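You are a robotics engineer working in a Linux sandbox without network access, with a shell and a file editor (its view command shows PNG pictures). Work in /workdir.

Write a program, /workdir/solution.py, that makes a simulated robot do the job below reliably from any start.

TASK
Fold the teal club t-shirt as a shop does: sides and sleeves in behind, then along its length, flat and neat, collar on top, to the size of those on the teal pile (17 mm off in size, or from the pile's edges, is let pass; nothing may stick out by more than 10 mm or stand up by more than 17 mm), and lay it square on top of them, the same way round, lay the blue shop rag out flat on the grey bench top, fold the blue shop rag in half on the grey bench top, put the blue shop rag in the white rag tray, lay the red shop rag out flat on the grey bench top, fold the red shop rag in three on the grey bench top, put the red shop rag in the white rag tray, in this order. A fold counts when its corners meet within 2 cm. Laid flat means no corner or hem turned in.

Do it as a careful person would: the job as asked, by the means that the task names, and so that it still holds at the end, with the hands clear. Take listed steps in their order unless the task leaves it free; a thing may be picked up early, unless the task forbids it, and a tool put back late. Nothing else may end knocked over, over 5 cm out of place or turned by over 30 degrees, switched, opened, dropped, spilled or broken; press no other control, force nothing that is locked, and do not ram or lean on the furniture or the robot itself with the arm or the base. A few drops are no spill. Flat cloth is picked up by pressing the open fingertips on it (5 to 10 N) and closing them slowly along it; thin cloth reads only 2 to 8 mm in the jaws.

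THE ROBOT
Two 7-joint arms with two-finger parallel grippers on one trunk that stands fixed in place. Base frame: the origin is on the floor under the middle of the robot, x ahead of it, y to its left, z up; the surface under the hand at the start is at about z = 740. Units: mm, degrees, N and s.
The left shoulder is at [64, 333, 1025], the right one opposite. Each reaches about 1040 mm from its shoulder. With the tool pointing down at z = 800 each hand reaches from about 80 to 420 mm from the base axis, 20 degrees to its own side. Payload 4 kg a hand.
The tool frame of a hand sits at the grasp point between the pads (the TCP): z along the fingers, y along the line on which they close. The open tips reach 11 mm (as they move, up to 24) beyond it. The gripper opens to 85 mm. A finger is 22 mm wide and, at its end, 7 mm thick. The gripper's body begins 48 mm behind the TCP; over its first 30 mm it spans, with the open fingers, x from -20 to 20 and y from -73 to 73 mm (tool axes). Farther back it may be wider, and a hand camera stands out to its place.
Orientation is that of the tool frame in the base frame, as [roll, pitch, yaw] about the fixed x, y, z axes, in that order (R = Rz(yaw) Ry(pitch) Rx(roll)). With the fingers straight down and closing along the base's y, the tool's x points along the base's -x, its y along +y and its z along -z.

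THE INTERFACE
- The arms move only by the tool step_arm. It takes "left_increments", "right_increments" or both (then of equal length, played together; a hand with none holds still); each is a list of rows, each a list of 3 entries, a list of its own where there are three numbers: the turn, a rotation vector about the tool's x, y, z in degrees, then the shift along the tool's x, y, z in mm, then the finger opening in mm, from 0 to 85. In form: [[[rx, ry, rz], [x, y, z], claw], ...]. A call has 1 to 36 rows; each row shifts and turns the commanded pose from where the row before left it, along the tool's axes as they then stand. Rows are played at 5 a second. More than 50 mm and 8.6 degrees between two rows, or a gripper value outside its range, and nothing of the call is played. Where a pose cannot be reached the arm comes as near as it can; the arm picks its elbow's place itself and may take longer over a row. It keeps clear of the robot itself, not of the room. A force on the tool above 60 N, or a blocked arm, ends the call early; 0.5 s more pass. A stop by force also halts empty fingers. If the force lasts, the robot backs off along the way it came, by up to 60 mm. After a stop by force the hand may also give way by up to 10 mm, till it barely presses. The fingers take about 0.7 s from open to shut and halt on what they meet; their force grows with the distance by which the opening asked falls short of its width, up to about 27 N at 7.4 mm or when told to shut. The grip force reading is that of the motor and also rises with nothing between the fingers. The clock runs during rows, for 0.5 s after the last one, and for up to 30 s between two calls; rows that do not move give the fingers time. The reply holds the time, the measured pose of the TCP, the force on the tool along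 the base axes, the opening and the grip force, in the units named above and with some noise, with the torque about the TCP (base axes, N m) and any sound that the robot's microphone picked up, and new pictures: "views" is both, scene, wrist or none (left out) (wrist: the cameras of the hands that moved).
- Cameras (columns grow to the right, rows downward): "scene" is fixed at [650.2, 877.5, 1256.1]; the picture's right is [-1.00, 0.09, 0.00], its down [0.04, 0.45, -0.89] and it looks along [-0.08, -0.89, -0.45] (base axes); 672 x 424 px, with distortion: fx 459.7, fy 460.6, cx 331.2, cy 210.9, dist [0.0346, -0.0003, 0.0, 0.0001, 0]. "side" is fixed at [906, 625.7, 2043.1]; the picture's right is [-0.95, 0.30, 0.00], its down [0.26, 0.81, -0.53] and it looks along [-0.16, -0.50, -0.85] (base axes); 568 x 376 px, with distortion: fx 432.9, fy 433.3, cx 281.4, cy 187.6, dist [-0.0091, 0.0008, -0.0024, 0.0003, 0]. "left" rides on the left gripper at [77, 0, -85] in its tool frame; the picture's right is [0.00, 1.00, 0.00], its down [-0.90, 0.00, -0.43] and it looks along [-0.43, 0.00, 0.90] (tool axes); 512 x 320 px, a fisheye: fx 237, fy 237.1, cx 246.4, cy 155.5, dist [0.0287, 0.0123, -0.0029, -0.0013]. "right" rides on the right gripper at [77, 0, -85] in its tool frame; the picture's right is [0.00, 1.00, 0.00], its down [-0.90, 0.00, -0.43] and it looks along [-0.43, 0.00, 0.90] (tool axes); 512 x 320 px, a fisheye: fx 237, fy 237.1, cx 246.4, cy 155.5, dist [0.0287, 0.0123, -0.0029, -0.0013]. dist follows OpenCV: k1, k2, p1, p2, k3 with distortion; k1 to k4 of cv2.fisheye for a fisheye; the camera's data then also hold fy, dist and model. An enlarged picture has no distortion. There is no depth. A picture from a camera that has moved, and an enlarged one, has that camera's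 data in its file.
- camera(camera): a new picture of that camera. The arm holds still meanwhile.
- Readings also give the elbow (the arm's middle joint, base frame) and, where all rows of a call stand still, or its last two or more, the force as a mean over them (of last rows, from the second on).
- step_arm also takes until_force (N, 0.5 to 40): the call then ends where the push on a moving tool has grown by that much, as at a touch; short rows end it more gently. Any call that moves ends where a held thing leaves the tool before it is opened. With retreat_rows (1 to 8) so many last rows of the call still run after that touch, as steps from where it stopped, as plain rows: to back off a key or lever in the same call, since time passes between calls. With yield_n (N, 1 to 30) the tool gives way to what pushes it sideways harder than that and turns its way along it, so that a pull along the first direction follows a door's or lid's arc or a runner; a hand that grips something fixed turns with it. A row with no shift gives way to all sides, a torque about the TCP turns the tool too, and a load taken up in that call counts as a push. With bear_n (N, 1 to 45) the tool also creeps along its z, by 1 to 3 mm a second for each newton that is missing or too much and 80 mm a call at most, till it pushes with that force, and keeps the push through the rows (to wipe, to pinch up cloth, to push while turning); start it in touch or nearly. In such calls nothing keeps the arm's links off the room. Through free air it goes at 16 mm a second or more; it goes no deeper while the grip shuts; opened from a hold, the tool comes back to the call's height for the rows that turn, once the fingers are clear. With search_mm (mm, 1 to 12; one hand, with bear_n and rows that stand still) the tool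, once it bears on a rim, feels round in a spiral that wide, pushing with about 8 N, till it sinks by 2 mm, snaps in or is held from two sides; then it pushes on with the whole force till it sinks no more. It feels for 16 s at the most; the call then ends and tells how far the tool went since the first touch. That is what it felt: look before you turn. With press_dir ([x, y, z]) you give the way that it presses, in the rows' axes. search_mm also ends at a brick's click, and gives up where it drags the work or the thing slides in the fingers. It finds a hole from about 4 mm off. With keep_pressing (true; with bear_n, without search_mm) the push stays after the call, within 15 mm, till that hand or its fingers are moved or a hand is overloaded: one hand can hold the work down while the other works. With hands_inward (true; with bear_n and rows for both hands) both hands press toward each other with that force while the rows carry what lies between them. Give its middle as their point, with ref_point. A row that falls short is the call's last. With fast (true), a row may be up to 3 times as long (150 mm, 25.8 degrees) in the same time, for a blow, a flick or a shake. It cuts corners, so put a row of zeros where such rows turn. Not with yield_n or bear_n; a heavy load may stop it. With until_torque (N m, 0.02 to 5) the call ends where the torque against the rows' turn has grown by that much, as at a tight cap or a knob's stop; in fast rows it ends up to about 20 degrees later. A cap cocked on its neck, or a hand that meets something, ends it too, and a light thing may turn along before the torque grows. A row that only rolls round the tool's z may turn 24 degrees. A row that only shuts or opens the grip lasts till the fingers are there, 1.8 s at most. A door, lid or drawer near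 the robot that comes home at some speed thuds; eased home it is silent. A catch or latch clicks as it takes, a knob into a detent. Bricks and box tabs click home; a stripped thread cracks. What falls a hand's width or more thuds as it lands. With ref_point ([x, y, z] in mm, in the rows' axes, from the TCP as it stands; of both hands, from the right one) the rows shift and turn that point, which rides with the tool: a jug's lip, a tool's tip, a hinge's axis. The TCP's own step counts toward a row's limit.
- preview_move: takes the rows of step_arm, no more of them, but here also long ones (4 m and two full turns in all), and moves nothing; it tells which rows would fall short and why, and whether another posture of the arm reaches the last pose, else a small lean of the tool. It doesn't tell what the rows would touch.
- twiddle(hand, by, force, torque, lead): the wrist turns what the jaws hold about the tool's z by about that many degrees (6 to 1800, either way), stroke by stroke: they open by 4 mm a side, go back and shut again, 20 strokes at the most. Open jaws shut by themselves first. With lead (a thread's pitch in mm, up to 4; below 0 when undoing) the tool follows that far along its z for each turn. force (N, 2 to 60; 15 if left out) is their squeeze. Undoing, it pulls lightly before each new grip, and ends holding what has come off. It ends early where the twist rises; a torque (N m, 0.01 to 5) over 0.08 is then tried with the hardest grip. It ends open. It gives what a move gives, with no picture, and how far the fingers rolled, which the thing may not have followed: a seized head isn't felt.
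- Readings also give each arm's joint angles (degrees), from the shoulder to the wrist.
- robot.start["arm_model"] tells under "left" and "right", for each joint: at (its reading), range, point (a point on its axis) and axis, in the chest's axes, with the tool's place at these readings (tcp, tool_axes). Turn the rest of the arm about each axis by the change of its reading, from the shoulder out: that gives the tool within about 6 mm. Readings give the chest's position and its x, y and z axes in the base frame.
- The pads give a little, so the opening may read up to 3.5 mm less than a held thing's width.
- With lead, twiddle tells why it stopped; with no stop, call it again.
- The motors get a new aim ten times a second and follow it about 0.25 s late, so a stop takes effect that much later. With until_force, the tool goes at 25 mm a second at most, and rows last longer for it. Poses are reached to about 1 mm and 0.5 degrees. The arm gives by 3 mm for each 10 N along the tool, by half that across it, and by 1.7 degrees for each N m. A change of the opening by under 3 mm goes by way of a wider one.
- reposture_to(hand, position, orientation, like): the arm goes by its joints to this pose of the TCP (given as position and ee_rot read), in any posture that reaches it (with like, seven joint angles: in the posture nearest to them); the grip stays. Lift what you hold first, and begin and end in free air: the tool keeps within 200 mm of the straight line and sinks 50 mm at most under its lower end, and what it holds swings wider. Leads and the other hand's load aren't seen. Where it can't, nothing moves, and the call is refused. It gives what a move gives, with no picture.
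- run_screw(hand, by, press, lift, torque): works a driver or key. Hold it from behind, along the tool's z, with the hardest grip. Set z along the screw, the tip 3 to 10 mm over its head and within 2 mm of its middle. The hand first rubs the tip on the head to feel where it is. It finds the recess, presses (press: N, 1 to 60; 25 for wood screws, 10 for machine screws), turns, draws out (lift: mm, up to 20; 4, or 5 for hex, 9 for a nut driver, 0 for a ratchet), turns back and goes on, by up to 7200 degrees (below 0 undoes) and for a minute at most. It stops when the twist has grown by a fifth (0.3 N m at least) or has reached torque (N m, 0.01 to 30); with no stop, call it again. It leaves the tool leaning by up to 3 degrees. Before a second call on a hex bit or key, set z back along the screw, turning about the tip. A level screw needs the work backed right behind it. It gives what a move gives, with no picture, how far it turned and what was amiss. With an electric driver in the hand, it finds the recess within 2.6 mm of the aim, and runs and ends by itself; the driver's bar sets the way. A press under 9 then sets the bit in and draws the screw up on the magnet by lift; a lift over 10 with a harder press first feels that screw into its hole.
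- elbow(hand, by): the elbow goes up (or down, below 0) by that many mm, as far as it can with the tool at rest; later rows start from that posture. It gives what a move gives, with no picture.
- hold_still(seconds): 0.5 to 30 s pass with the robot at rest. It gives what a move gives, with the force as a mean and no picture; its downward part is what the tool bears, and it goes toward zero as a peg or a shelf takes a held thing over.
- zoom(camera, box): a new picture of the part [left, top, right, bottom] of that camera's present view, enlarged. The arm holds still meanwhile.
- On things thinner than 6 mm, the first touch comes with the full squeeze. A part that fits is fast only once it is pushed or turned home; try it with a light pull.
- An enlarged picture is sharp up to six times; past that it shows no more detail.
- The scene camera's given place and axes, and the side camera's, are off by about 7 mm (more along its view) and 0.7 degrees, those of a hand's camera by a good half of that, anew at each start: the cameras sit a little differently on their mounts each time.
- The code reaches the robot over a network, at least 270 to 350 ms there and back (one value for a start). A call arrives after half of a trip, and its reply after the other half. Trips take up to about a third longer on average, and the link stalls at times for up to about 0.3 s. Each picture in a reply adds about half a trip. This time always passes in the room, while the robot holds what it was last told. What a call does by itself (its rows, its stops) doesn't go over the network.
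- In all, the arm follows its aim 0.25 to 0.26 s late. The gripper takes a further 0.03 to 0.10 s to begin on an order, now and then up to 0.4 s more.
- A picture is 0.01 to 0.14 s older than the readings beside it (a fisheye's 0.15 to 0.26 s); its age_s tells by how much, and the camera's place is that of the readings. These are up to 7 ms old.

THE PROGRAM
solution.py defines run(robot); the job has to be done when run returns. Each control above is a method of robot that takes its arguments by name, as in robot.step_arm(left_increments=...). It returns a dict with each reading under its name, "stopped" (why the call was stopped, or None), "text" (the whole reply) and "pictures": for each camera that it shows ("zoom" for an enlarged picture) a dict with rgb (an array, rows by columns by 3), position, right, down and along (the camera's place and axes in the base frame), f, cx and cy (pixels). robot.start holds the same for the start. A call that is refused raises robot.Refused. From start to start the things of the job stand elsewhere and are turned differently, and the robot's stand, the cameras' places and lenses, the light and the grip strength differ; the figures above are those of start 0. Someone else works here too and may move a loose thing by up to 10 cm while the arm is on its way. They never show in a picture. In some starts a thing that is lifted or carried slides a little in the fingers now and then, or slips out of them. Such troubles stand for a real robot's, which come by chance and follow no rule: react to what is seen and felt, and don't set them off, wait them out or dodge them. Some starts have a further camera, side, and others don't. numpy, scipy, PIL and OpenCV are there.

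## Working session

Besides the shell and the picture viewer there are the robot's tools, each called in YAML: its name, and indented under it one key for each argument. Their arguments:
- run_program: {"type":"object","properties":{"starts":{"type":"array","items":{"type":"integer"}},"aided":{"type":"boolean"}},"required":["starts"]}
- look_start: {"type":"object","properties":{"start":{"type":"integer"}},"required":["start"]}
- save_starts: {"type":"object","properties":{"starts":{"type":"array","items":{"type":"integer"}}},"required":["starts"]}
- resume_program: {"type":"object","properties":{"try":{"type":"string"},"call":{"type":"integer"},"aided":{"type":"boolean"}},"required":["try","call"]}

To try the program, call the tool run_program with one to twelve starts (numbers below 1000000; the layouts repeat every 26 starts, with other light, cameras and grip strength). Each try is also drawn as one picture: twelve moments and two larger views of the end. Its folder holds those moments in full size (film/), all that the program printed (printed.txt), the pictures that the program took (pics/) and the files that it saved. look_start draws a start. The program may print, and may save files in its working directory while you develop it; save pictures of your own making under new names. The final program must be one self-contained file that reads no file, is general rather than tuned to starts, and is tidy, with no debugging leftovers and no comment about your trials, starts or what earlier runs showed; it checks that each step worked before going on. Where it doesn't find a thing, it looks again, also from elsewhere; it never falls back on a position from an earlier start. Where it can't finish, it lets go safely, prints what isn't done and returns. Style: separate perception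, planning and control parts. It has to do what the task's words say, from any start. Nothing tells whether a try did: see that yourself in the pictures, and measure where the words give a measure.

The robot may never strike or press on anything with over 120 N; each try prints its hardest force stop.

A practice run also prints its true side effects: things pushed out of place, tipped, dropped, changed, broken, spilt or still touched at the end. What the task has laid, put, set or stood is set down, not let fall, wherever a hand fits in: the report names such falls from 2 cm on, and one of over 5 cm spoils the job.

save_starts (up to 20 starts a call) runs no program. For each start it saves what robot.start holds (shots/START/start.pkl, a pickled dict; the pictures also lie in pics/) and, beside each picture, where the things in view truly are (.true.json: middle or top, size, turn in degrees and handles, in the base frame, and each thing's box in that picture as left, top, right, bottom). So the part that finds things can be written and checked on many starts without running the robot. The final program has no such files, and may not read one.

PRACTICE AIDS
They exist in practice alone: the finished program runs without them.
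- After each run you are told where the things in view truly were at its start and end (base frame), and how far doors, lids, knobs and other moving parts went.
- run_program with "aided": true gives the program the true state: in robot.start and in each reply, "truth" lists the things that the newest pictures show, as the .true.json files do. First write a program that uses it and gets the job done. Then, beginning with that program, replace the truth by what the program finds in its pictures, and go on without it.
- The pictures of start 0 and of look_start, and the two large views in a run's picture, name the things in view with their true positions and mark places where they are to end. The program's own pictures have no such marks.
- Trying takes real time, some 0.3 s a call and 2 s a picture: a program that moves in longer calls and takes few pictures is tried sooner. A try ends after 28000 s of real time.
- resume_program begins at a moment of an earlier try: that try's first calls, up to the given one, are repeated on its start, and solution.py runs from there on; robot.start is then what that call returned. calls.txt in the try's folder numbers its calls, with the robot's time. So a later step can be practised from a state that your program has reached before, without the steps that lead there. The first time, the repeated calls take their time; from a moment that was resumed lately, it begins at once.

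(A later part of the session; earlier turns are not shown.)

```bash
cd /workdir; cat src/h_ctl.py src/i_eyes.py
```

```text
# ======================================================================================
# Control
# ======================================================================================

class Slip(Trouble):
    """The fingers did not get the cloth, or lost it."""


class Body:
    """Moves the arms along poses, after checking the way against the joints and the room."""

    CALL_ROWS = 36
    CLEAR = BENCH + 150

    def __init__(self, robot, room):
        self.robot, self.room = robot, room
        chest = np.array(robot.start["chest position"], float)
        self.arms = {h: Arm(robot.start["arm_model"][h], chest) for h in HANDS}
        self.reply = dict(robot.start)
        self.opening = {h: min(85.0, self.width(h)) for h in HANDS}

    def note(self, reply):
        self.reply.update(reply)
        return reply

    def joints(self, hand):
        return np.array(self.reply[hand + "_joint angles"], float)

    def pose(self, hand):
        return self.arms[hand].pose_of(np.array(self.reply[hand + "_position"], float),
                                       self.reply[hand + "_ee_rot"], self.joints(hand))

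    def tip(self, hand):
        pose = self.pose(hand)
        return pose[:3] + tool_axes(pose) @ fingertips(self.width(hand))

    def width(self, hand):
        return float(self.reply[hand + "_width"])

    def picture(self, hand):
        return self.note(self.robot.camera(camera=hand))["pictures"][hand]

    def enlarged(self, hand, box):
        return self.note(self.robot.zoom(camera=hand, box=[int(v) for v in box]))["pictures"]["zoom"]

    def passable(self, ways):
        """Whether these ways can be gone; an arm that is too near to something may not come nearer."""
        now = {h: self.arms[h].balls(self.joints(h))[None] for h in HANDS}
        balls = dict(now)
        for hand, rows in in_step({h: self.pose(h) for h in ways}, ways, 55).items():
            traced = self.arms[hand].trace(self.joints(hand), rows)
            if traced is None or self.room.arm_gap(traced[1]) < min(0, self.room.arm_gap(now[hand])) - 4:
                return False
            balls[hand] = traced[1]
        return arms_apart(*balls.values()) > min(0, arms_apart(*now.values())) - 4

    def swing_gap(self, steps):
        """The least gap that is left when the arms go by their joints, one after the other, to these postures."""
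        joints, gaps = {h: self.joints(h) for h in HANDS}, [0.0]
        for hand, _, posture in steps:
            balls, other = self.arms[hand].sweep(joints[hand], posture), self.arms[OTHER[hand]].balls(joints[OTHER[hand]])
            gaps += [self.room.arm_gap(balls) - min(0, self.room.arm_gap(balls[0])), balls[:, -1, 2].min() - BENCH - 85,
                     arms_apart(balls, other) - min(0, arms_apart(balls[0], other))]
            joints[hand] = posture
        return min(gaps)

    def swing(self, targets):
        """Brings the arms by their joints to poses and postures, if need be by way of their resting places."""
        rests = {h: (h, self.rest(h), self.posture(h, self.rest(h))) for h in HANDS}
        ends = {h: (h, *targets[h]) for h in HANDS}
        plans = [[rests[h] for h in first] + [ends[h] for h in order]
                 for count in range(3) for first in itertools.permutations(HANDS, count) for order in (HANDS, HANDS[::-1])]
        for steps in plans:
            if self.swing_gap(steps) < -6:
                continue
            try:
                for hand, pose, posture in steps:
                    if np.abs(posture - self.joints(hand)).max() > 3:
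                        angles = Rotation.from_matrix(tool_axes(pose)).as_euler("xyz", degrees=True)
                        self.note(self.robot.reposture_to(hand=hand, position=pose[:3].tolist(),
                                                          orientation=angles.tolist(), like=posture.tolist()))
            except self.robot.Refused:
                continue
            if all(length(self.pose(h)[:3] - targets[h][0][:3]) < 20 for h in HANDS):
                return True
        return False

    def posture(self, hand, pose):
        """Joint angles for a pose that keep the arm clear of the room."""
        arm = self.arms[hand]
        for swivel in (0, 35, -35, 70, -70):
            joints = arm.natural(pose, swivel)
            if joints is not None and self.room.arm_gap(arm.balls(joints)) > 0:
                return joints
        raise NoWay("the arm finds no posture there")

    def play(self, rows, openings=None, **options):
        """Plays rows of poses; openings gives a hand one opening, or one for each row. Tells why it stopped early."""
        count = len(next(iter(rows.values())))
        claws = {h: np.broadcast_to((openings or {}).get(h, self.opening[h]), count) for h in rows}
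        for first in range(0, count, self.CALL_ROWS):
            calls = {}
            for h in rows:
                last, steps = self.pose(h) if first == 0 else rows[h][first - 1], []
                for pose, claw in list(zip(rows[h], claws[h]))[first:first + self.CALL_ROWS]:
                    axes = tool_axes(last)
                    turn = np.degrees(turn_vector(axes.T @ tool_axes(pose)))
                    steps.append([turn.round(3).tolist(), (axes.T @ (pose[:3] - last[:3])).round(3).tolist(),
                                  round(float(claw), 2)])
                    last = pose
                calls[h + "_increments"] = steps
                self.opening[h] = steps[-1][2]
            stopped = self.note(self.robot.step_arm(**calls, **options))["stopped"]
            if stopped:
                return stopped
        return None

    def follow(self, ways, pace=45.0, openings=None, **options):
        """Goes through the poses on straight lines."""
        return self.play(in_step({h: self.pose(h) for h in ways}, ways, pace), openings, **options)

    def go(self, ways, pace=45.0, openings=None):
        """Follows ways, and checks that their end was reached."""
        stopped = self.follow(ways, pace, openings)
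        if stopped or any(length(self.pose(h)[:3] - ways[h][-1][:3]) > 12 for h in ways):
            raise Trouble(stopped or "an arm fell short")

    def above(self, hand, pose):
        """A pose over this one, clear of everything on the bench."""
        return pose if pose[2] >= self.CLEAR else self.arms[hand].posed((*pose[:2], self.CLEAR), pose[3], pose[4:])

    def aside(self, hand, pose, by):
        """A pose drawn back toward the hand's resting place."""
        way = self.rest(hand)[:2] - pose[:2]
        return shifted(pose, unit(way) * min(by, length(way)))

    def rest(self, hand, yaw=None):
        """The hand's resting place, turned as nearly to a yaw as is easy."""
        place = (390.0, max(SIDE[hand] * 400.0, self.room.right + 150), 1080.0)
        middle = self.arms[hand].mid_yaw(place)
        return self.arms[hand].posed(place, middle if yaw is None else np.clip(yaw, middle - 90, middle + 90))

    def travel(self, goals, openings, then=None, postures=None):
        """Brings the empty hands to goals, in postures from which they can go on through then.

        postures are known to allow that. A hand without a goal goes out of the way.
        """
        goals = {h: goals[h] if h in goals else self.rest(h, self.pose(h)[3]) for h in HANDS}
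        highs = {h: self.above(h, goals[h]) for h in HANDS}
        rises = {h: [self.above(h, self.pose(h))] for h in HANDS}
        steps = len(next(iter(then.values()))) if then else 0
        onward = {h: [goals[h]] + (then or {}).get(h, [goals[h]] * steps) for h in HANDS}
        if self.passable({h: rises[h] + [highs[h]] + onward[h] for h in HANDS}):
            self.go({h: rises[h] + [highs[h], goals[h]] for h in HANDS}, openings=openings)
            return
        if any(self.pose(h)[2] < self.CLEAR - 5 for h in HANDS):
            self.follow(rises)
            parting = {h: [self.aside(h, self.pose(h), 130)] for h in HANDS}
            if arms_apart(*(self.arms[h].balls(self.joints(h)) for h in HANDS)) < 60 and self.passable(parting):
                self.follow(parting)
        wanted = {h: (postures or {}).get(h) for h in HANDS}
        for spreads in sorted(itertools.product((0, 130, 260, 390), repeat=2), key=sum):
            targets, balls = {}, []
            for hand, spread in zip(HANDS, spreads):
                known, start = wanted[hand], goals[hand]
                if known is None:
                    known, start = self.posture(hand, highs[hand]), highs[hand]
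                wait = self.aside(hand, highs[hand], spread)
                traced = self.arms[hand].trace(known, [*np.linspace(start, highs[hand], 4), *np.linspace(highs[hand], wait, 6)])
                if traced and self.room.arm_gap(traced[1]) > -6:
                    targets[hand] = wait, traced[0]
                    balls.append(traced[1])
            if len(targets) == 2 and arms_apart(*balls) > -8 and self.swing(targets):
                self.go({h: [highs[h], goals[h]] for h in HANDS}, openings=openings)
                return
        raise NoWay("the hands cannot get there")


class Fingers:
    """Pinches cloth, carries it and lets it go."""

    PRESS = 7.0
    EMPTY = 0.6

    def __init__(self, body):
        self.body = body

    @staticmethod
    def ways(holds, stops):
        return {hold.hand: [hold.pose(stop) for stop in stops] for hold in holds}

    def pinch(self, holds, stops):
        """Takes the grips, in postures that allow the stops to come; a hand that gets nothing tries again, wider."""
        body = self.body
        body.travel({hold.hand: hold.pinch for hold in holds}, {hold.hand: hold.grip.opening for hold in holds},
                    {hold.hand: hold.way(stops) for hold in holds}, {hold.hand: hold.posture for hold in holds})
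        hook('hover', holds)
        self.shut(holds)
        for wider in (8, 14):
            empty = [hold for hold in holds if body.width(hold.hand) < (V['weak'] if wider == 8 else self.EMPTY)]
            if empty:
                hook('again', [(hold.hand, body.width(hold.hand)) for hold in empty])
                again = {hold.hand: shifted(hold.pinch, -hold.grip.outward * hold.grip.pleat * wider / 2) for hold in empty}
                body.follow({h: [shifted(body.pose(h), up=20)] for h in again})
                body.go({h: [shifted(pose, up=up) for up in (12, 12, 12, 0)] for h, pose in again.items()},
                        openings={hold.hand: hold.grip.opening + wider for hold in empty})
                self.shut(empty)
        hook('pinched', holds)
        self.check(holds)

    def shut(self, holds):
        """Presses the open fingertips on the cloth and closes them along it."""
        body = self.body
        shares, sink = np.array([1, 1, 1, 1, *np.linspace(1, 0, V['n'] + 1)[1:], 0]), 5.0
        for _ in range(3):
            rows, openings = {}, {}
            for hold in holds:
                pose, width = body.pose(hold.hand), body.width(hold.hand)
                slide = hold.grip.slide * width / hold.grip.opening
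                rows[hold.hand] = [shifted(pose, (1 - share) * slide + (0.3 * (k % 2), 0), -sink * min(k + 1, 2) / 2)
                                   for k, share in enumerate(shares)]
                openings[hold.hand] = shares * max(width, 0) * (width > 8)
            if not body.play(rows, openings, bear_n=V['press']):
                break
            shares, sink = shares[2:], 0.0

    def check(self, holds):
        if any(self.body.width(hold.hand) < self.EMPTY for hold in holds):
            raise Slip("the fingers are empty")

    def carry(self, holds, stops, first=False):
        body = self.body
        ways, paces = self.ways(holds, stops), [stop.pace for stop in stops]
        if first:
            ways, paces = {h: [shifted(body.pose(h), up=16)] + way for h, way in ways.items()}, [16] + paces
        try:
            if V['film']:
                for k, pace in enumerate(paces):
                    body.go({h: [way[k]] for h, way in ways.items()}, pace)
                    hook('film', holds)
            else:
                body.go(ways, paces)
        finally:
            self.check(holds)

    def stretch(self, holds, most):
        """Draws the hands apart till the cloth is taut, and tells how far apart they then are."""
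        body = self.body
        a, b = (body.tip(hold.hand)[:2] for hold in holds)
        apart = unit(a - b) * max(most - length(a - b), 10) / 2
        body.follow({hold.hand: [shifted(body.pose(hold.hand), sign * apart)] for hold, sign in zip(holds, (1, -1))},
                    pace=5, until_force=V['taut'])
        self.check(holds)
        a, b = (body.tip(hold.hand)[:2] for hold in holds)
        return length(a - b)

    def let_go(self, holds, stop, outward):
        hook('laid', holds)
        if V['rel'] == 'unroll':
            self.unroll(holds, stop, outward)
        elif holds[0].grip.pleat:
            self.spread(holds, stop)
        else:
            self.stroke(holds, outward)
        hook('released', holds)

    def stroke(self, holds, outward):
        """Opens the fingers and strokes the edge of the cloth outward as they leave it."""
        body = self.body
        rows, openings = {}, {}
        for hold, way in zip(holds, outward):
            pose = body.pose(hold.hand)
            path = [(0, 0)] * 2 + [(V['wipe'] * k / 3, V['rise'] * k / 3) for k in (1, 2, 3)] * (V['wipe'] > 0)
            path += [(V['wipe'], V['rise'] + 15), (V['wipe'], V['rise'] + 55)]
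            rows[hold.hand] = [shifted(pose, out * way, up) for out, up in path]
            openings[hold.hand] = V['wrel']
        body.play(rows, openings)

    def unroll(self, holds, stop, outward):
        """Sets the fingers down, draws the cloth back with the inner one till its edge lies flat, and forward again."""
        body = self.body
        rows, openings = {}, {}
        for hold, way in zip(holds, outward):
            pose, out = body.pose(hold.hand), rotated(hold.grip.outward, stop.turn)
            jaws = unit(tool_axes(pose)[:2, 1])
            jaws *= np.sign(jaws @ out)
            back, wide = -V['uback'] * out, V['uw']
            path = [(np.array([0.3 * (k % 2), 0]), 0) for k in range(3)] + [(back * k / 5, wide * k / 5) for k in range(1, 6)]
            path += [(back + (V['uforth'] * way - back) * k / 5, wide) for k in range(6)]
            rows[hold.hand] = [shifted(pose, inner + jaws * opening / 2, -2) for inner, opening in path]
            openings[hold.hand] = np.array([opening for _, opening in path], float)
        if body.play(rows, openings, bear_n=V['kpress']):
            body.play({h: [body.pose(h)] * 3 for h in rows}, dict.fromkeys(rows, V['uw']))
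        body.follow({h: [shifted(body.pose(h), up=45)] for h in rows})

    def spread(self, holds, stop):
        """Sets the fingers down and opens them as they closed, which draws the pleats flat."""
        body = self.body
        shares = np.array([0, 0, 0, 0.2, 0.4, 0.6, 0.8, 1, 1])
        rows, openings = {}, {}
        for hold in holds:
            pose, slide = body.pose(hold.hand), rotated(hold.grip.slide, stop.turn)
            rows[hold.hand] = [shifted(pose, (0.3 * (k % 2), 0) - V['more'] * share * slide, -2) for k, share in enumerate(shares)]
            openings[hold.hand] = shares * hold.grip.opening * V['more']
        if body.play(rows, openings, bear_n=V['upress']):
            body.play({h: [way[-1]] * 3 for h, way in rows.items()}, {h: widths[-1] for h, widths in openings.items()})
        body.follow({h: [shifted(body.pose(h), up=45)] for h in rows})

    def put_down(self):
        """Lowers whatever the hands still hold to the bench and opens them."""
        body = self.body
        for hand in HANDS:
            if body.opening[hand] < 1 and body.width(hand) > self.EMPTY:
                tip = body.tip(hand)
                room = body.room
                floor = PILE_TOP if min(box.distance(tip[:2]) for box in (room.pile, room.tray)) < 70 else BENCH
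                if tip[2] > floor + 45:
                    way = {hand: [body.arms[hand].posed((*tip[:2], floor + 35), body.pose(hand)[3], point=fingertips())]}
                    if body.passable(way):
                        body.follow(way)
        shut = [h for h in HANDS if body.opening[h] < 1]
        if shut:
            body.play({h: [shifted(body.pose(h), up=up) for up in (0, 0, 15, 45)] for h in shut}, dict.fromkeys(shut, 34))


class Eyes:
    """Takes the hands' cameras to where they are needed and keeps the room up to date."""

    WHOLE = Grid((170, -760), (1010, 860), 3.0)
    SEARCH = [Box(centre, (1, 0), (380, 520)).outline()
              for centre in itertools.product((430, 760), (0, 400, -350))]

    def __init__(self, body):
        self.body, self.room = body, body.room
        self.mounts, self.colours, self.sample = {}, {}, None

    def view(self, hand, picture):
        return View(picture, self.mounts[hand], self.colours[hand])

    def survey(self):
        """Looks over the bench, calibrates the cameras and finds everything."""
        body, room, shots = self.body, self.room, []
        for x, ys, height, turn in ((480, (460, -330), 540, 0), (620, (290, -290), 480, 80), (660, (200, -200), 270, -50)):
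            yaws = {h: 180 - turn * SIDE[h] for h in HANDS}
            body.travel({h: body.arms[h].posed((x, y, BENCH + height), yaws[h], -10 * direction(yaws[h]), CAMERA_ON_TOOL)
                         for h, y in zip(HANDS, ys)}, dict.fromkeys(HANDS, 85))
            shots += [(h, body.picture(h)) for h in HANDS]
            room.right = bench_end(Sight(self.WHOLE, BENCH, [View(shots[1][1], bench_colour=bench_colour(View(shots[1][1])))]), -1) + 15
        self.mounts = calibrate(shots)
        self.colours = {h: bench_colour(View(picture)) for h, picture in shots[2:4]}
        views = [self.view(*shot) for shot in shots]
        self.sample = views[0]
        room.left = bench_end(Sight(self.WHOLE, BENCH, views[:1]), 1)
        room.right = bench_end(Sight(self.WHOLE, BENCH, views[1:2]), -1)
        self.note_pile(views[0])
        self.note_tray(views[1])
        if not room.pile:
            self.search("pile", self.note_pile)
        if not room.tray:
            self.search("tray", self.note_tray)
        sight = Sight(self.WHOLE, BENCH + 3, views[:4])
        for cloth in CLOTHS:
            mask = self.patch(sight, cloth)
            if mask is not None:
                room.cloths[cloth] = Shape(sight, mask)

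    def glance(self, outline):
        """A view of as much of an outline as can be seen at once, and the hand that has it."""
        for hand, pose in camera_poses(self.body.arms, self.sample, outline)[:6]:
            try:
                self.body.travel({hand: pose}, dict.fromkeys(HANDS, 85))
            except Trouble:
                continue
            return hand, self.view(hand, self.body.picture(hand))
        raise Trouble("no camera can be brought there")

    def closer(self, hand, view, outline, z):
        """An enlarged view of an outline."""
        spots = view.project(outline, z)
        size = np.array(view.rgb.shape[1::-1]) - 1
        box = [*np.clip(spots.min(0) - 10, 0, size - 40), *np.clip(spots.max(0) + 10, 40, size)]
        return self.view(hand, self.body.enlarged(hand, box))

    def search(self, name, note, first=()):
        for outline in [*first, *self.SEARCH]:
            hand, view = self.glance(outline)
            if note(view):
                return hand, view
        raise Trouble(f"the {name} is not to be found")

    def note_pile(self, view):
        known = self.room.pile
        found = find_pile(Sight(self.WHOLE, PILE_TOP, [view]), known.centre if known else None)
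        if found and view.sees(found.outline(5), PILE_TOP).all() and np.abs(found.size - PILE_SIZE).max() < 22:
            self.room.pile = found
            return True
        return False

    def note_tray(self, view):
        wall = view.meet(view.rays((400.0, self.room.right), BENCH), TRAY_RIM)[1]
        found = find_tray(Sight(self.WHOLE, TRAY_RIM, [view]), wall)
        if found and view.sees(found.outline(), TRAY_RIM).sum() >= 3:
            self.room.tray = found
            return True
        return False

    def pile(self):
        hand, view = self.search("pile", self.note_pile, [self.room.pile.outline(50)] * 2)
        box = self.room.pile
        close = self.closer(hand, view, box.outline(20), PILE_TOP)
        self.room.pile = find_pile(Sight(Grid.around(box.outline(), 40, 1.0), PILE_TOP, [view, close])) or box
        return self.room.pile

    def tray(self):
        self.search("tray", self.note_tray, [self.room.tray.outline(30)] * 2)
        return self.room.tray

    def patch(self, sight, cloth, with_pile=False):
        places = sight.grid.places()
        without = (places[..., 1] > self.room.left + 60) | (places[..., 1] < self.room.right - 30)
        if cloth == "teal" and not with_pile:
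            without |= sight.taken_by(self.room.pile, PILE_TOP)
        found = sight.cloths(cloth, 4000, without)
        return found[0] if found else None

    def look(self, cloth, expected=None, z=BENCH + 3, with_pile=False):
        """The shape of a cloth, from as many views as it takes to see all of it."""
        if expected is None and cloth in self.room.cloths:
            expected = self.room.cloths[cloth].rim
        areas = list(self.SEARCH) if expected is None else [Box.around(expected, (1, 0)).outline(25), *self.SEARCH]
        views, outline = [], None
        for _ in range(len(areas) + 2):
            if outline is None and not areas:
                break
            hand, view = self.glance(areas.pop(0) if outline is None else outline)
            views.append(view)
            sight = Sight(self.WHOLE, z, views)
            mask = self.patch(sight, cloth, with_pile)
            if mask is None:
                continue
            cut, points = sight.cut_off(mask), sight.grid.points(mask)
            if len(cut) and len(views) < 4:
                outline = Box.around(cut, (1, 0)).outline(70)
                continue
            views.append(self.closer(hand, view, points, z))
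            sight = Sight(Grid.around(points, 70, 1.0), z, views)
            mask = self.patch(sight, cloth, with_pile)
            if mask is not None:
                self.room.cloths[cloth] = Shape(sight, mask)
                hook('look', cloth, self.room.cloths[cloth], views)
                return self.room.cloths[cloth]
        raise Trouble(f"the {CLOTHS[cloth]} is not to be found")
```

```bash
cd /workdir; cat src/j_moves.py src/k_job.py
```

```text
# ======================================================================================
# The job
# ======================================================================================

def outline_points(polygon, step=40.0):
    """Points along a polygon's sides."""
    return np.concatenate([np.linspace(a, b, 1 + int(length(b - a) / step), endpoint=False)
                           for a, b in zip(polygon, np.roll(polygon, -1, 0))])


def cover_points(polygon):
    """Points along a polygon's sides, and a few within."""
    rim = outline_points(polygon)
    return np.concatenate([rim, (rim[::3] + rim.mean(0)) / 2])


def within_reach(place):
    return np.clip(place, (270, -420), (790, 560))


class Worker:
    """The moves that the job is made of. Each returns the outline in which the cloth should then lie."""

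    def __init__(self, robot):
        self.room = Room()
        self.body = Body(robot, self.room)
        self.eyes = Eyes(self.body)
        self.fingers = Fingers(self.body)

    def holds(self, grips, stops):
        return plan_holds(self.body.arms, self.room, grips, stops)

    def move(self, name, choices):
        """Makes the first of these moves (grips, stops, the way that the edge then faces, a result) that the arms allow."""
        for grips, stops, outward, result in choices:
            holds = self.holds(grips, stops)
            if holds:
                hook('plan', name, grips, holds, stops)
                self.fingers.pinch(holds, stops)
                self.fingers.carry(holds, stops, first=True)
                self.fingers.let_go(holds, stops[-1], np.broadcast_to(outward, (len(holds), 2)))
                return result
        raise NoWay(f"the hands cannot {name}")

    def draw_out(self, cloth, shape, grips, hang, home, bearings):
        """Lifts a cloth by the first of these grips that a hand can take, and lays it down drawn out long."""
        footprint = cover_points(np.array([(0, 30), (0, -30), (-hang / 2, -110), (-hang, -80), (-hang, 80), (-hang / 2, 110)]))

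        def bother(places, bearing):
            return 0.3 * np.linalg.norm(places - direction(bearing) * hang / 2 - home, axis=1)

        def choices():
            placings = list(itertools.islice(self.room.placings(cloth, footprint, bearings, bother), 4))
            for grip, (end, bearing) in itertools.product(grips, placings):
                above = within_reach(end - direction(bearing) * (hang + V['drag1']))
                turn = wrap(bearing - heading(grip.outward)) * grip.pleat
                stops = hang_stops([grip], shape.centre, hang + grip.floor - BENCH, above[None], turn)
                stops += lay_stops(end[None], bearing, length(end - above), BENCH, turn)
                yield [grip], stops, direction(bearing), (end + rotated(footprint, bearing), end)

        return self.move(f"draw the {CLOTHS[cloth]} out", choices())

    def lay_out(self, cloth, shape, grips, footprint, home, lead=None, wanted=None, usable=None, span=None):
        """Lifts a cloth by two grips, draws it taut and lays it down with the grips ahead.

        The footprint is the cloth as it should lie behind the grips. lead is the way that the
        cloth must go, as it lies now, for the right face to come up; wanted is the best bearing,
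        and usable(end, bearing) tells whether the work can go on from there.
        """
        hang, middle = -footprint[:, 0].min(), (footprint.min(0) + footprint.max(0)) / 2
        line, span = unit(grips[0].held - grips[1].held), span or length(grips[0].held - grips[1].held)
        footprint = cover_points(footprint)

        def turn_for(bearing):
            if lead is None:
                return wrap(bearing - heading(left_of(line)), 180)
            return wrap(bearing - heading(left_of(line) * np.sign(left_of(line) @ lead)))

        def bother(places, bearing):
            behind = places - direction(bearing) * (hang + 20)
            askew = abs(wrap(bearing, 180)) * 0.8 if wanted is None else abs(wrap(bearing - wanted)) * 1.5
            return (0.3 * np.linalg.norm(places + rotated(middle, bearing) - home, axis=1) + askew
                    + 0.6 * np.linalg.norm(behind - within_reach(behind), axis=1)
                    + 0.6 * np.linalg.norm(places - np.clip(places, (300, -300), (680, 330)), axis=1)
                    + 4 * max(abs(turn_for(bearing)) - 100, 0))

        can_lift = self.holds(grips, [Stop([grip.held for grip in grips], BENCH + 100)])
        for end, bearing in itertools.islice(self.room.placings(cloth, footprint, range(0, 360, 15), bother), 10 if can_lift else 0):
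            turn, way = turn_for(bearing), direction(bearing)
            above = within_reach(end - way * (hang + V['drag2']))
            apart = np.outer((0.5, -0.5), rotated(line, turn))
            first = min(span - 8, length(grips[0].held - grips[1].held) + 30)
            rising = hang_stops(grips, shape.centre, hang, above + apart * first, turn)

            def laying(width):
                start = Stop(above + apart * width, rising[-1].heights, turn)
                return [start] + lay_stops(end + apart * width, bearing, length(end - above), BENCH, turn)

            holds = self.holds(grips, rising + laying(span))
            if holds and (usable is None or usable(end, bearing)):
                hook('plan', 'lay_out', grips, holds, rising + laying(span))
                self.fingers.pinch(holds, rising + laying(span))
                self.fingers.carry(holds, rising, first=True)
                width = self.fingers.stretch(holds, span + 70) - V['slack']
                hook('span', span, width)
                stops = laying(width)
                self.fingers.carry(holds, stops)
                self.fingers.let_go(holds, stops[-1], [unit(way + V['uside'] * side) for side in apart])
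                return end + rotated(footprint, bearing)
        raise NoWay(f"the hands cannot lay the {CLOTHS[cloth]} out")


def farthest_tips(shape, place, count=4):
    """The outline's tips that lie farthest from a place, well apart from each other."""
    tips = []
    for point in shape.rim[np.argsort(-np.linalg.norm(shape.rim - place, axis=1))]:
        if len(tips) < count and all(length(point - tip) > 70 for tip in tips):
            tips.append(point)
    return tips


def two_ends(shape):
    first = farthest_tips(shape, shape.centre, 1)[0]
    second = farthest_tips(shape, first, 1)[0]
    return farthest_tips(shape, second, 1)[0], second


def tip_grip(shape, tip):
    return Grip.across(tip, shape.outward(tip), V['tipw'], V['tipd'], play=45)


def is_free(shape, lie, point):
    """Whether a point of the pattern's outline shows where it should, clear of the other layer."""
    return lie.clearance(point) > 12 and abs(shape.inside(lie.at(point))) < 28
```

```bash
cd /workdir; cat src/l_rags.py src/z_dev.py exp/e18.py; cat tools/b.sh tools/m.sh
```

```text
def showing_hems(shape):
    """The pairs of square corners that are the two ends of one hem; the clearest first."""
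    found = []
    for a, b in itertools.combinations(shape.corners(), 2):
        line, span = unit(b.tip - a.tip), length(b.tip - a.tip)
        out = left_of(line) * np.sign(left_of(line) @ a.outward)
        askew = max(abs(wrap(heading(a.outward) - heading(out - line))), abs(wrap(heading(b.outward) - heading(out + line))))
        if RAG_SIDE - 40 < span < RAG_SIDE + 16 and askew < 24 and max(a.flaw, b.flaw) < 24:
            found.append((a.flaw + b.flaw + 0.5 * askew + 0.4 * abs(span - RAG_SIDE) + 0.1 * abs(wrap(heading(out), 180)), a, b, out))
    return [entry[1:] for entry in sorted(found, key=lambda entry: entry[0])]


def corner_grip(shape, corner, out):
    """A grip at a square corner, one of whose sides faces out."""
    toward = min(corner.ways, key=lambda way: abs(way @ out))
    if V['hem'] == 'square':
        return Grip.across(shape.edge(corner.tip + V['sc'] * toward, out, 15), out, V['hw'], V['hd'], play=20)
    if V['hem'] == 'diag':
        return Grip.across(corner.tip, corner.outward, V['hw'], V['hd'] + 4, play=20)
    return Grip.along(shape.edge(corner.tip + toward * V['c'], out, 20), out, toward)


def hem_grip(shape, corner, side, distance):
    """A grip on one of a corner's sides."""
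    way = corner.ways[side]
    out = left_of(way) * np.sign(left_of(way) @ corner.outward)
    return Grip.across(shape.edge(corner.tip + distance * way, out, 20), out, V['hw'], V['hd'], play=30)


def rag_corners(shape, lie):
    return np.array([shape.tip(lie.at(point), lie.way(point, point), 40) for point in RAG])


def lies_flat(shape, lie):
    """Whether the rag shows at its full size, with four sharp corners."""
    corners = rag_corners(shape, lie)
    sides = np.linalg.norm(corners - np.roll(corners, 1, 0), axis=1)
    hook('flaws', corners.round().tolist(), sides, [round(shape.bluntness(corner), 2) for corner in corners])
    return (lie.score > 0.94 and shape.area > 0.94 * RAG_SIDE ** 2 and sides.min() > RAG_SIDE - 20
            and max(shape.bluntness(corner) for corner in corners) < 1.35)


class RagWork:
    """Lays a rag flat, folds it and puts it in the tray."""

    HOME = np.array([530.0, 20.0])

    def __init__(self, worker, cloth, layers):
        self.worker, self.eyes, self.room = worker, worker.eyes, worker.room
        self.cloth, self.layers, self.name = cloth, layers, CLOTHS[cloth]

    def flatten(self):
        expected, done = None, []
        for _ in range(V['moves']):
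            shape = self.eyes.look(self.cloth, expected)
            hook('corners', shape)
            flat = shape.area > 60000 and lies_flat(shape, shape.fit(RAG)[0])
            hook('flat', flat)
            if V['next'](shape, flat, done):
                return shape
            try:
                expected, move = self.open(shape, done)
            except Slip as trouble:
                hook('trouble', trouble)
                self.worker.fingers.put_down()
                expected, move = None, ("slip", None)
            done.append((*move, shape.area))
        raise Trouble(f"the {self.name} does not come to lie flat")

    def open(self, shape, done):
        """One move toward having the rag flat; done holds the moves so far: their kind, the place held and the area before."""
        worker, kinds = self.worker, [move[0] for move in done]
        stuck = kinds[-1:] == ["hem"] and shape.area < 45000
        footprint = RAG - (RAG_SIDE / 2 - 20, 0)
        V['rel'] = V['hrel']
        for a, b, out in [] if stuck else showing_hems(shape)[:2]:
            with contextlib.suppress(NoWay):
                hook('kind', 'hem', V['var'])
                return worker.lay_out(self.cloth, shape, [corner_grip(shape, c, out) for c in (a, b)], footprint, self.HOME, out), ("hem", None)
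        sides = [(corner, side) for corner in shape.corners() if corner.flaw < 14 for side in (0, 1)]
        sides.sort(key=lambda entry: 3 * entry[0].flaw - entry[0].runs[entry[1]])
        for corner, side in sides[:3] if shape.area > 45000 and kinds[-2:] != ["part"] * 2 else []:
            if corner.runs[side] > 160:
                far = hem_grip(shape, corner, side, min(corner.runs[side] - 16, 250))
                with contextlib.suppress(NoWay):
                    hook('kind', 'part', V['var'])
                    return worker.lay_out(self.cloth, shape, [corner_grip(shape, corner, far.outward), far], footprint, self.HOME, far.outward), ("part", None)
        V['rel'] = 'stroke'
        for corner, side in sides[:4] if kinds[-1:] != ["slant"] else []:
            tip = farthest_tips(shape, corner.tip, 1)[0]
            if corner.runs[side] > 80 and length(tip - corner.tip) > 300:
                grips = [hem_grip(shape, corner, side, min(corner.runs[side] - 20, V['offd'])), tip_grip(shape, tip)]
                with contextlib.suppress(NoWay):
                    hook('kind', 'slant', corner.runs[side])
                    return worker.lay_out(self.cloth, shape, grips, np.array([(15.0, 170), (15, -170), (-90, -200), (-230, 0), (-90, 200)]), self.HOME), ("slant", None)
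        held = done[-1][1] if kinds[-1:] == ["draw"] else None
        tips = farthest_tips(shape, shape.centre if held is None else held)
        if held is None:
            tips = [corner.tip for corner in shape.corners() if corner.flaw < 10 and min(corner.runs) < 180] + tips
        hook('kind', 'draw')
        expected, place = worker.draw_out(self.cloth, shape, [tip_grip(shape, tip) for tip in tips], 370,
                                          self.HOME, (90, 270, 75, 105, 255, 285, 60, 120, 240, 300))
        return expected, ("draw", place)

    def ways_to_fold(self, shape):
        space = self.room.space(self.cloth)
        for hint in V['hints']:
            box = shape.box(hint)
            sides = left_of(box.axis), -left_of(box.axis)
            along = box.size[0] * (0.5 - 1 / self.layers)
            spots = [shape.edge(box.at(along, 0) + side * box.size[1] / 2, side, 25) - V['rin'] * side for side in sides]
            if self.layers == 2:
                grips = [Grip.ridge(spot, box.axis, 0) for spot in spots]
                stops = halving_stops(grips, -box.axis, RAG_SIDE / 2 - grips[0].spare)
            else:
                grips = [Grip.ridge(spot, box.axis, V['zslide']) for spot in spots]
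                run = box.size[0] * 2 / 3 - V['zb'] - (1 - V['zslide']) * grips[0].spare
                stops = fold_stops(grips, [spot - run * box.axis for spot in spots], BENCH + V['zf'])
            if space(stops[-1].places - 30 * box.axis).min() > 5:
                yield grips, stops, -box.axis, -box.axis

    def fold(self, shape):
        """Folds the flat rag; gives its shape and its box, whose axis points to the fold that was held."""
        way = self.worker.move(f"fold the {self.name}", self.ways_to_fold(shape))
        shape = self.eyes.look(self.cloth, z=BENCH + 5)
        box = shape.box(way)
        hook('box', box)
        return shape, box

    def ways_to_tray(self, shape, box, tray, floor):
        if self.layers == 3:
            box = Box(box.centre, -box.axis, box.size)
        for way in sorted((left_of(tray.axis), -left_of(tray.axis)), key=lambda way: -way @ box.axis):
            if V['carry'] == 'edge':
                goal = Box(tray.centre - V['back'] * way, way, box.size)
                grips = [Grip.across(shape.edge(box.at(box.size[0] / 2, across), box.axis, 25), box.axis, V['cw'], V['cd'], play=15,
                                     dip=V['dip'], slide=-V['cslide'] * V['cw'] / 2 * box.axis) for across in (V['cs'], -V['cs'])]
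                yield grips, transfer_stops(grips, box, goal, False, floor), way, goal
            else:
                goal, sides = Box(tray.centre, way, box.size), (left_of(box.axis), -left_of(box.axis))
                grips = [Grip.across(shape.edge(box.at(V['toff'], 0) + side * box.size[1] / 2, side, 25), side, V['cw'], V['cd'], play=10,
                                     dip=V['dip'], slide=-V['cw'] / 2 * side) for side in sides]
                yield grips, stretcher_stops(grips, box, goal, floor), (left_of(way), -left_of(way)), goal

    def put_away(self, shape, box, tray=None):
        floor = BENCH + (0 if tray else 4)
        goal = self.worker.move(f"put the {self.name} in the tray", self.ways_to_tray(shape, box, tray or self.eyes.tray(), floor))
        shape = self.eyes.look(self.cloth, goal.outline(), z=floor + 4)
        box = shape.box(goal.axis * (-1 if self.layers == 3 else 1))
        hook('box', box)
        return shape, box


import pickle,traceback,os
np.set_printoptions(precision=1,suppress=True,linewidth=170)
V=dict(n=6,press=7,upress=7,more=1.1,inset=9,pw=40,tw=42,tin=30,c=32,hem='along',lean=0,flean=30,tlean=25,early=1,low=3,tlow=4,wipe=20,rise=1,wrel=20,taut=1.5,slack=14,drag1=140,drag2=70,drag3=8,U=165,snap=False,film=False,
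 arc=((0.15, 0.42, 0), (0.5, 0.8, 0), (0.78, 0.66, 0.5), (0.94, 0.33, 1), (1.0, 0.0, 1)),moves=7,diag=325,flaw=8,hints=((1,0),(-1,0),(0,1),(0,-1)),rin=13,rw=42,rlean=30,rdrag=25,rlow=4,zb=12,zf=4,zslide=1,zside=1,flip=True,cw=44,cd=34,cs=80,cpleat=False,back=6,
 weak=1.85,rel='stroke',hrel='unroll',uback=40,uw=44,uforth=12,uside=1,kpress=5,tipw=44,tipd=35,sc=14,hw=44,hd=34,offd=120,var='',next=lambda shape,flat,done:flat,carry='edge',dip=0,cslide=0,toff=0,
 cuff=136,bulge=3,sfloor=2,hemw=72,L=225,hbulge=6,hfloor=8,W=185)
NAMES=dict(teal='teal club t-shirt',blue='blue shop rag',red='red shop rag')
LOG=open('log.txt','w');D=dict(n=0,k=0)
def log(*a): print(*a,file=LOG,flush=True)
class Spy:
    def __init__(s,r): s.r=r;s.start=r.start;s.Refused=r.Refused;s.n=0;s.t=0;s.truth={}
    def __getattr__(s,name):
        def f(**k):
            t=time.time();rep=getattr(s.r,name)(**k);s.n+=1;s.t=rep.get('t') or s.t
            for th in rep.get('truth') or []: s.truth[th['name']+('_top' if 'top' in th else '')]=th
            hs=[h for h in HANDS if h+'_increments' in k or k.get('hand')==h]
            odd=[l[:150] for l in rep['text'].split('\n') if ':' not in l[:24] and 'allow a turn' not in l and name not in('camera','zoom')]
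            log('  #%d'%s.n,name,len(k.get(hs[0]+'_increments',[])) if hs else k.get('camera'),{a:b for a,b in k.items() if a in('bear_n','until_force','fast')} or '','t',rep.get('t') or '',*['%s %s F%s w%s g%s'%(h[0],np.round(rep[h+'_position']).astype(int),np.array(rep[h+'_force']),rep[h+'_width'],rep[h+'_gripper_force']) for h in hs if h+'_position' in rep],*odd)
            return rep
        return f
def shown(s):
    c=s.colours;g=c[...,0]-(c[...,1]+c[...,2])/3+4.9
    return np.ascontiguousarray((np.clip(np.exp(np.stack([g+c[...,2],g,g+c[...,1]],-1))-3,0,255)*(s.merit>0)[...,None]).astype(np.uint8))
DG=Grid((200,-450),(900,650),1.25)
def poly(P,col=(0,255,255),closed=True): cv2.polylines(D['im'],[(DG.index(np.array(P))[:,::-1]*8).astype(np.int32)],closed,col,1,cv2.LINE_AA,3)
def text(t,row=0): cv2.putText(D['im'],t,(8,60+26*row),0,0.8,(255,255,255),2)
def save(): cv2.imwrite('o%02d.jpg'%D['n'],D['im'],[cv2.IMWRITE_JPEG_QUALITY,92])
def SCENE(J):
    if 'scene' not in D: D['scene']=J.body.robot.camera(camera='scene')['pictures']['scene']
    return D['scene']
def survey(J,key=None):
    f='/workdir/out/survey_%s.pkl'%key
    if key and os.path.exists(f):
        d=pickle.load(open(f,'rb'));E=J.eyes;E.mounts,E.colours=d['m'],d['c'];E.sample=E.view('left',d['p']);R=J.room;R.left,R.right=d['lr'];R.pile,R.tray=Box(*d['pile']),Box(*d['tray']);return
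    J.eyes.survey();R=J.room
    if key: pickle.dump(dict(m=J.eyes.mounts,c=J.eyes.colours,p=J.body.picture('left'),lr=(R.left,R.right),pile=(R.pile.centre,R.pile.axis,R.pile.size),tray=(R.tray.centre,R.tray.axis,R.tray.size)),open(f,'wb'))
def hook(kind,*a):
    J=D['J'];R=D['R']
    if kind=='look':
        cloth,shape,views=a;D['n']+=1;D['im']=shown(Sight(DG,shape.sight.z,views));t=R.truth.get(NAMES[cloth])
        log('LOOK',D['n'],cloth,'t',R.t,'area %.0f'%shape.area,'views',len(views),*([t['own_corners'],t.get('neck'),'open',t['lies_open'],'top',t['top_z']] if t else []))
        if t: text('top %d open %.2f'%(t['top_z']-740,t['lies_open']),1)
        for b in (J.room.pile,J.room.tray): poly(b.outline(),(200,200,200))
        s=shape.sight;pickle.dump(dict(cloth=cloth,corner=s.grid.corner,z=s.z,colours=cv2.imencode('.jpg',shown(s),[cv2.IMWRITE_JPEG_QUALITY,96])[1],mask=np.packbits(shape.mask),shape=s.grid.shape,truth=t),open('s%02d.pkl'%D['n'],'wb'))
        save()
    elif kind=='fit':
        shape,lie,flat,creased=a;log('FIT flat %.3f creased %.3f'%(flat.score,creased.score),shape.printed)
        text('%.2f %.2f'%(flat.score,creased.score))
        if lie.score>0.8:
            P=lie.spread(lie.pattern);poly(P)
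            if lie.creased: poly(lie.mirror(P),(255,0,255))
        save()
    elif kind=='corners':
        for c in a[0].corners():
            poly([c.tip+c.ways[0]*c.runs[0],c.tip,c.tip+c.ways[1]*c.runs[1]],closed=False)
        log('CORNERS',*['%s %.0f %s'%(c.tip.round(),c.flaw,np.round(c.runs)) for c in a[0].corners()]);save()
    elif kind=='box':
        log('BOX',a[0].centre,'%.1f'%heading(a[0].axis),a[0].size,*a[1:]);poly(a[0].outline());text('%d x %d'%tuple(a[0].size));save()
    elif kind=='plan':
        name,grips,holds,stops=a
        log('PLAN',name,'#%d'%R.n,*['%s %s %s -> %s %s'%(h.hand[0],h.grip.edge.round(),h.pinch[3:].round(),stops[-1].places[h.index].round(),h.pose(stops[-1])[3:].round()) for h in holds]);text(name,2)
        P=np.array([(*h.grip.edge,740) for h in holds]+[(*stops[-1].places[h.index],740) for h in holds]);D['focus']=np.vstack([P+(50,0,0),P-(50,0,0),P+(0,0,140)])
        for h in holds:
            t=h.pinch[:3]+tool_axes(h.pinch)@fingertips(h.grip.opening);c=direction(h.pinch[3]+90);col=(0,255,0) if h.hand=='left' else (0,120,255)
            for sg in(1,-1): poly(Box(t[:2]+sg*c*(h.grip.opening/2+3.5),c,(7,22)).outline(),col)
            poly([s.places[h.index] for s in stops[-3:]],col,False)
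        save()
    elif kind in('hover','pinched','laid','released','film'):
        if kind in('pinched','laid'): log(kind.upper(),*[J.body.width(h.hand) for h in a[0]])
        if V['film'] and kind!='hover':
            P=D['focus'];c=SCENE(J);q=(P-c['position'])@np.array([c['right'],c['down'],c['along']]).T;px=q[:,:2]/q[:,2:]*c['f']+(c['cx'],c['cy'])
            lo,hi=np.clip(px.min(0),0,(600,380)),np.clip(px.max(0),30,(671,423));im=J.body.robot.zoom(camera='scene',box=[int(v) for v in(*lo,*hi)])['pictures']['zoom']['rgb'][...,::-1]
            im=cv2.resize(im,(480,int(480*im.shape[0]/im.shape[1])),interpolation=cv2.INTER_AREA);cv2.putText(im,'%d %s'%(D['n'],kind),(2,30),0,0.5,(0,255,255));D['f']=D.get('f',0)+1;cv2.imwrite('f%02d.jpg'%D['f'],im)
        if V['snap'] and kind!='hover':
            h=a[0][0].hand;p=J.body.picture(h);D['k']+=1;im=p['rgb'][90:290,146:346,::-1].copy();cv2.putText(im,'%d %s'%(D['n'],kind),(2,12),0,0.4,(0,255,255));cv2.imwrite('w%02d.jpg'%D['k'],im)
    else: log(kind.upper(),*a)
def closeup(place,label,half=45,z=BENCH+3):
    J=D['J'];hand='left' if place[1]>0 else 'right';arm=J.body.arms[hand];yaw=J.body.pose(hand)[3]
    pose=arm.posed((*place,z+75),yaw);pose[:2]-=(tool_axes(pose)@(45,0,0))[:2]
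    if length(J.body.pose(hand)[:3]-pose[:3])<130: J.body.go({hand:[pose]},openings={hand:85})
    else: J.body.travel({hand:pose},{hand:85})
    g=Grid.around([place],half,half/150);v=J.eyes.closer(hand,J.eyes.sample.from_pose(J.body.pose(hand)),Box(place,(1,0),(2*half,2*half)).outline(),z)
    im=np.clip(v.top(g,z)[0][...,::-1]*1.3,0,255).astype(np.uint8).copy();cv2.putText(im,label,(2,30),0,0.5,(0,255,255));D['k']+=1;cv2.imwrite('w%02d.jpg'%D['k'],im)
def run(robot):
    D['start']=STARTS.get(tuple(int(v) for v in robot.start['pictures'].get('scene',{'position':[0,0]})['position'][:2]))
    D['R']=Spy(robot);log('KEYS',list(robot.start),os.getcwd(),time.time())
    if 'arm_model' not in robot.start or 'left_position' not in robot.start:
        r=robot.hold_still(seconds=0.5);D['R'].start={'chest position':[0.1,-0.1,1024.8],**robot.start,**r,'arm_model':MODEL};D['t0']=r['t']
    D['J']=Worker(D['R'])
    try: main(D['J'],D['start'])
    except Exception: log(traceback.format_exc());print(traceback.format_exc()[-200:])
def main(J,start):
    J.eyes.survey()
    sh=J.eyes.look('teal')
    J.draw_out('teal',sh,[tip_grip(sh,t) for t in farthest_tips(sh,sh.centre)],400,np.array([900.,30.]),(90,270));J.room.cloths['teal']=J.eyes.look('teal',np.array([[750,-200],[950,200],[750,200.]]))
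    base=dict(hem='square',hrel='unroll',uback=40,uforth=12,uside=1.2,hw=44,hd=34,kpress=5)
    FL=dict(sq=dict(),dg=dict(hem='diag',uside=2),al=dict(hem='along',hrel='spread',c=28,inset=12),sq55=dict(uback=55),dg55=dict(hem='diag',uback=55,uside=2),sqp3=dict(uback=30,kpress=3,hd=30,hw=40))
    k=[0,1,2,3,5,7,8,9,11,14,15,19].index(start) if start is not None else 0
    c,n=(('blue',2),('red',3))[k%2];k//=2
    def nxt(shape,flat,done):
        i=sum(m[0] in('hem','part') for m in done);name=list(FL)[(i+k)%6];V.update(base);V.update(FL[name],var=name)
        return flat and i>=6
    W=RagWork(J,c,n);V.update(next=nxt,moves=14)
    E=dict(carry='edge',cw=44,cd=34,cs=85,dip=0,cslide=0,tlean=0,rel='unroll',uback=40,uforth=8,kpress=5,drag3=8,back=6)
    S=dict(E,carry='ends',dip=3,toff=0,uforth=0)
    T=[(E,dict(S,dip=0)),(S,E),(dict(E,cw=36,cd=24,cslide=1,dip=3,uback=28),dict(S,dip=6)),(dict(S,dip=5,toff=-25 if n==2 else 0),dict(E,cslide=1,dip=3)),(dict(E,cs=110,cslide=0.5,dip=2),S),(dict(S,cw=40,cd=28,dip=2,uback=30),dict(E,cs=110,uback=30))][k]
    log('VAR',c,*[{a:b for a,b in t.items() if E.get(a)!=b} for t in T])
    try:
        try: shape=W.flatten()
        except Trouble as e:
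            log('TROUBLE',e);J.fingers.put_down();shape=J.eyes.look(c)
            if shape.area<64000: return
        V.update(rel='stroke',zb=(12,20,28)[k%3]);shape,box=W.fold(shape)
        V.update(T[0]);shape,box=W.put_away(shape,box,Box((480,20),(0,1),TRAY_SIZE))
        V.update(T[1]);W.put_away(shape,box)
    except Trouble as e: log('TROUBLE',e);J.fingers.put_down()
#!/bin/bash
cd /workdir; cat src/[a-y]_*.py src/dev_starts.py src/z_dev.py exp/$1.py > solution.py
#!/bin/bash
cd /workdir
one(){ timeout 400 python3 tools/mock.py $1 $FLIP 2>&1 | tail -1 | tr '\n' ' '; echo "plans $(grep -c PLAN out/mock_$1/log.txt) repo $(grep -c reposture out/mock_$1/log.txt)"; grep -E "TROUBLE|Error|^Trouble|^NoWay${MORE}" out/mock_$1/log.txt | head -${N:-6} | cut -c1-200; }
export -f one; printf '%s\n' "$@" | xargs -P2 -I{} bash -c 'one {} > out/m_{}.txt'; for s in "$@"; do cat out/m_$s.txt; done
```

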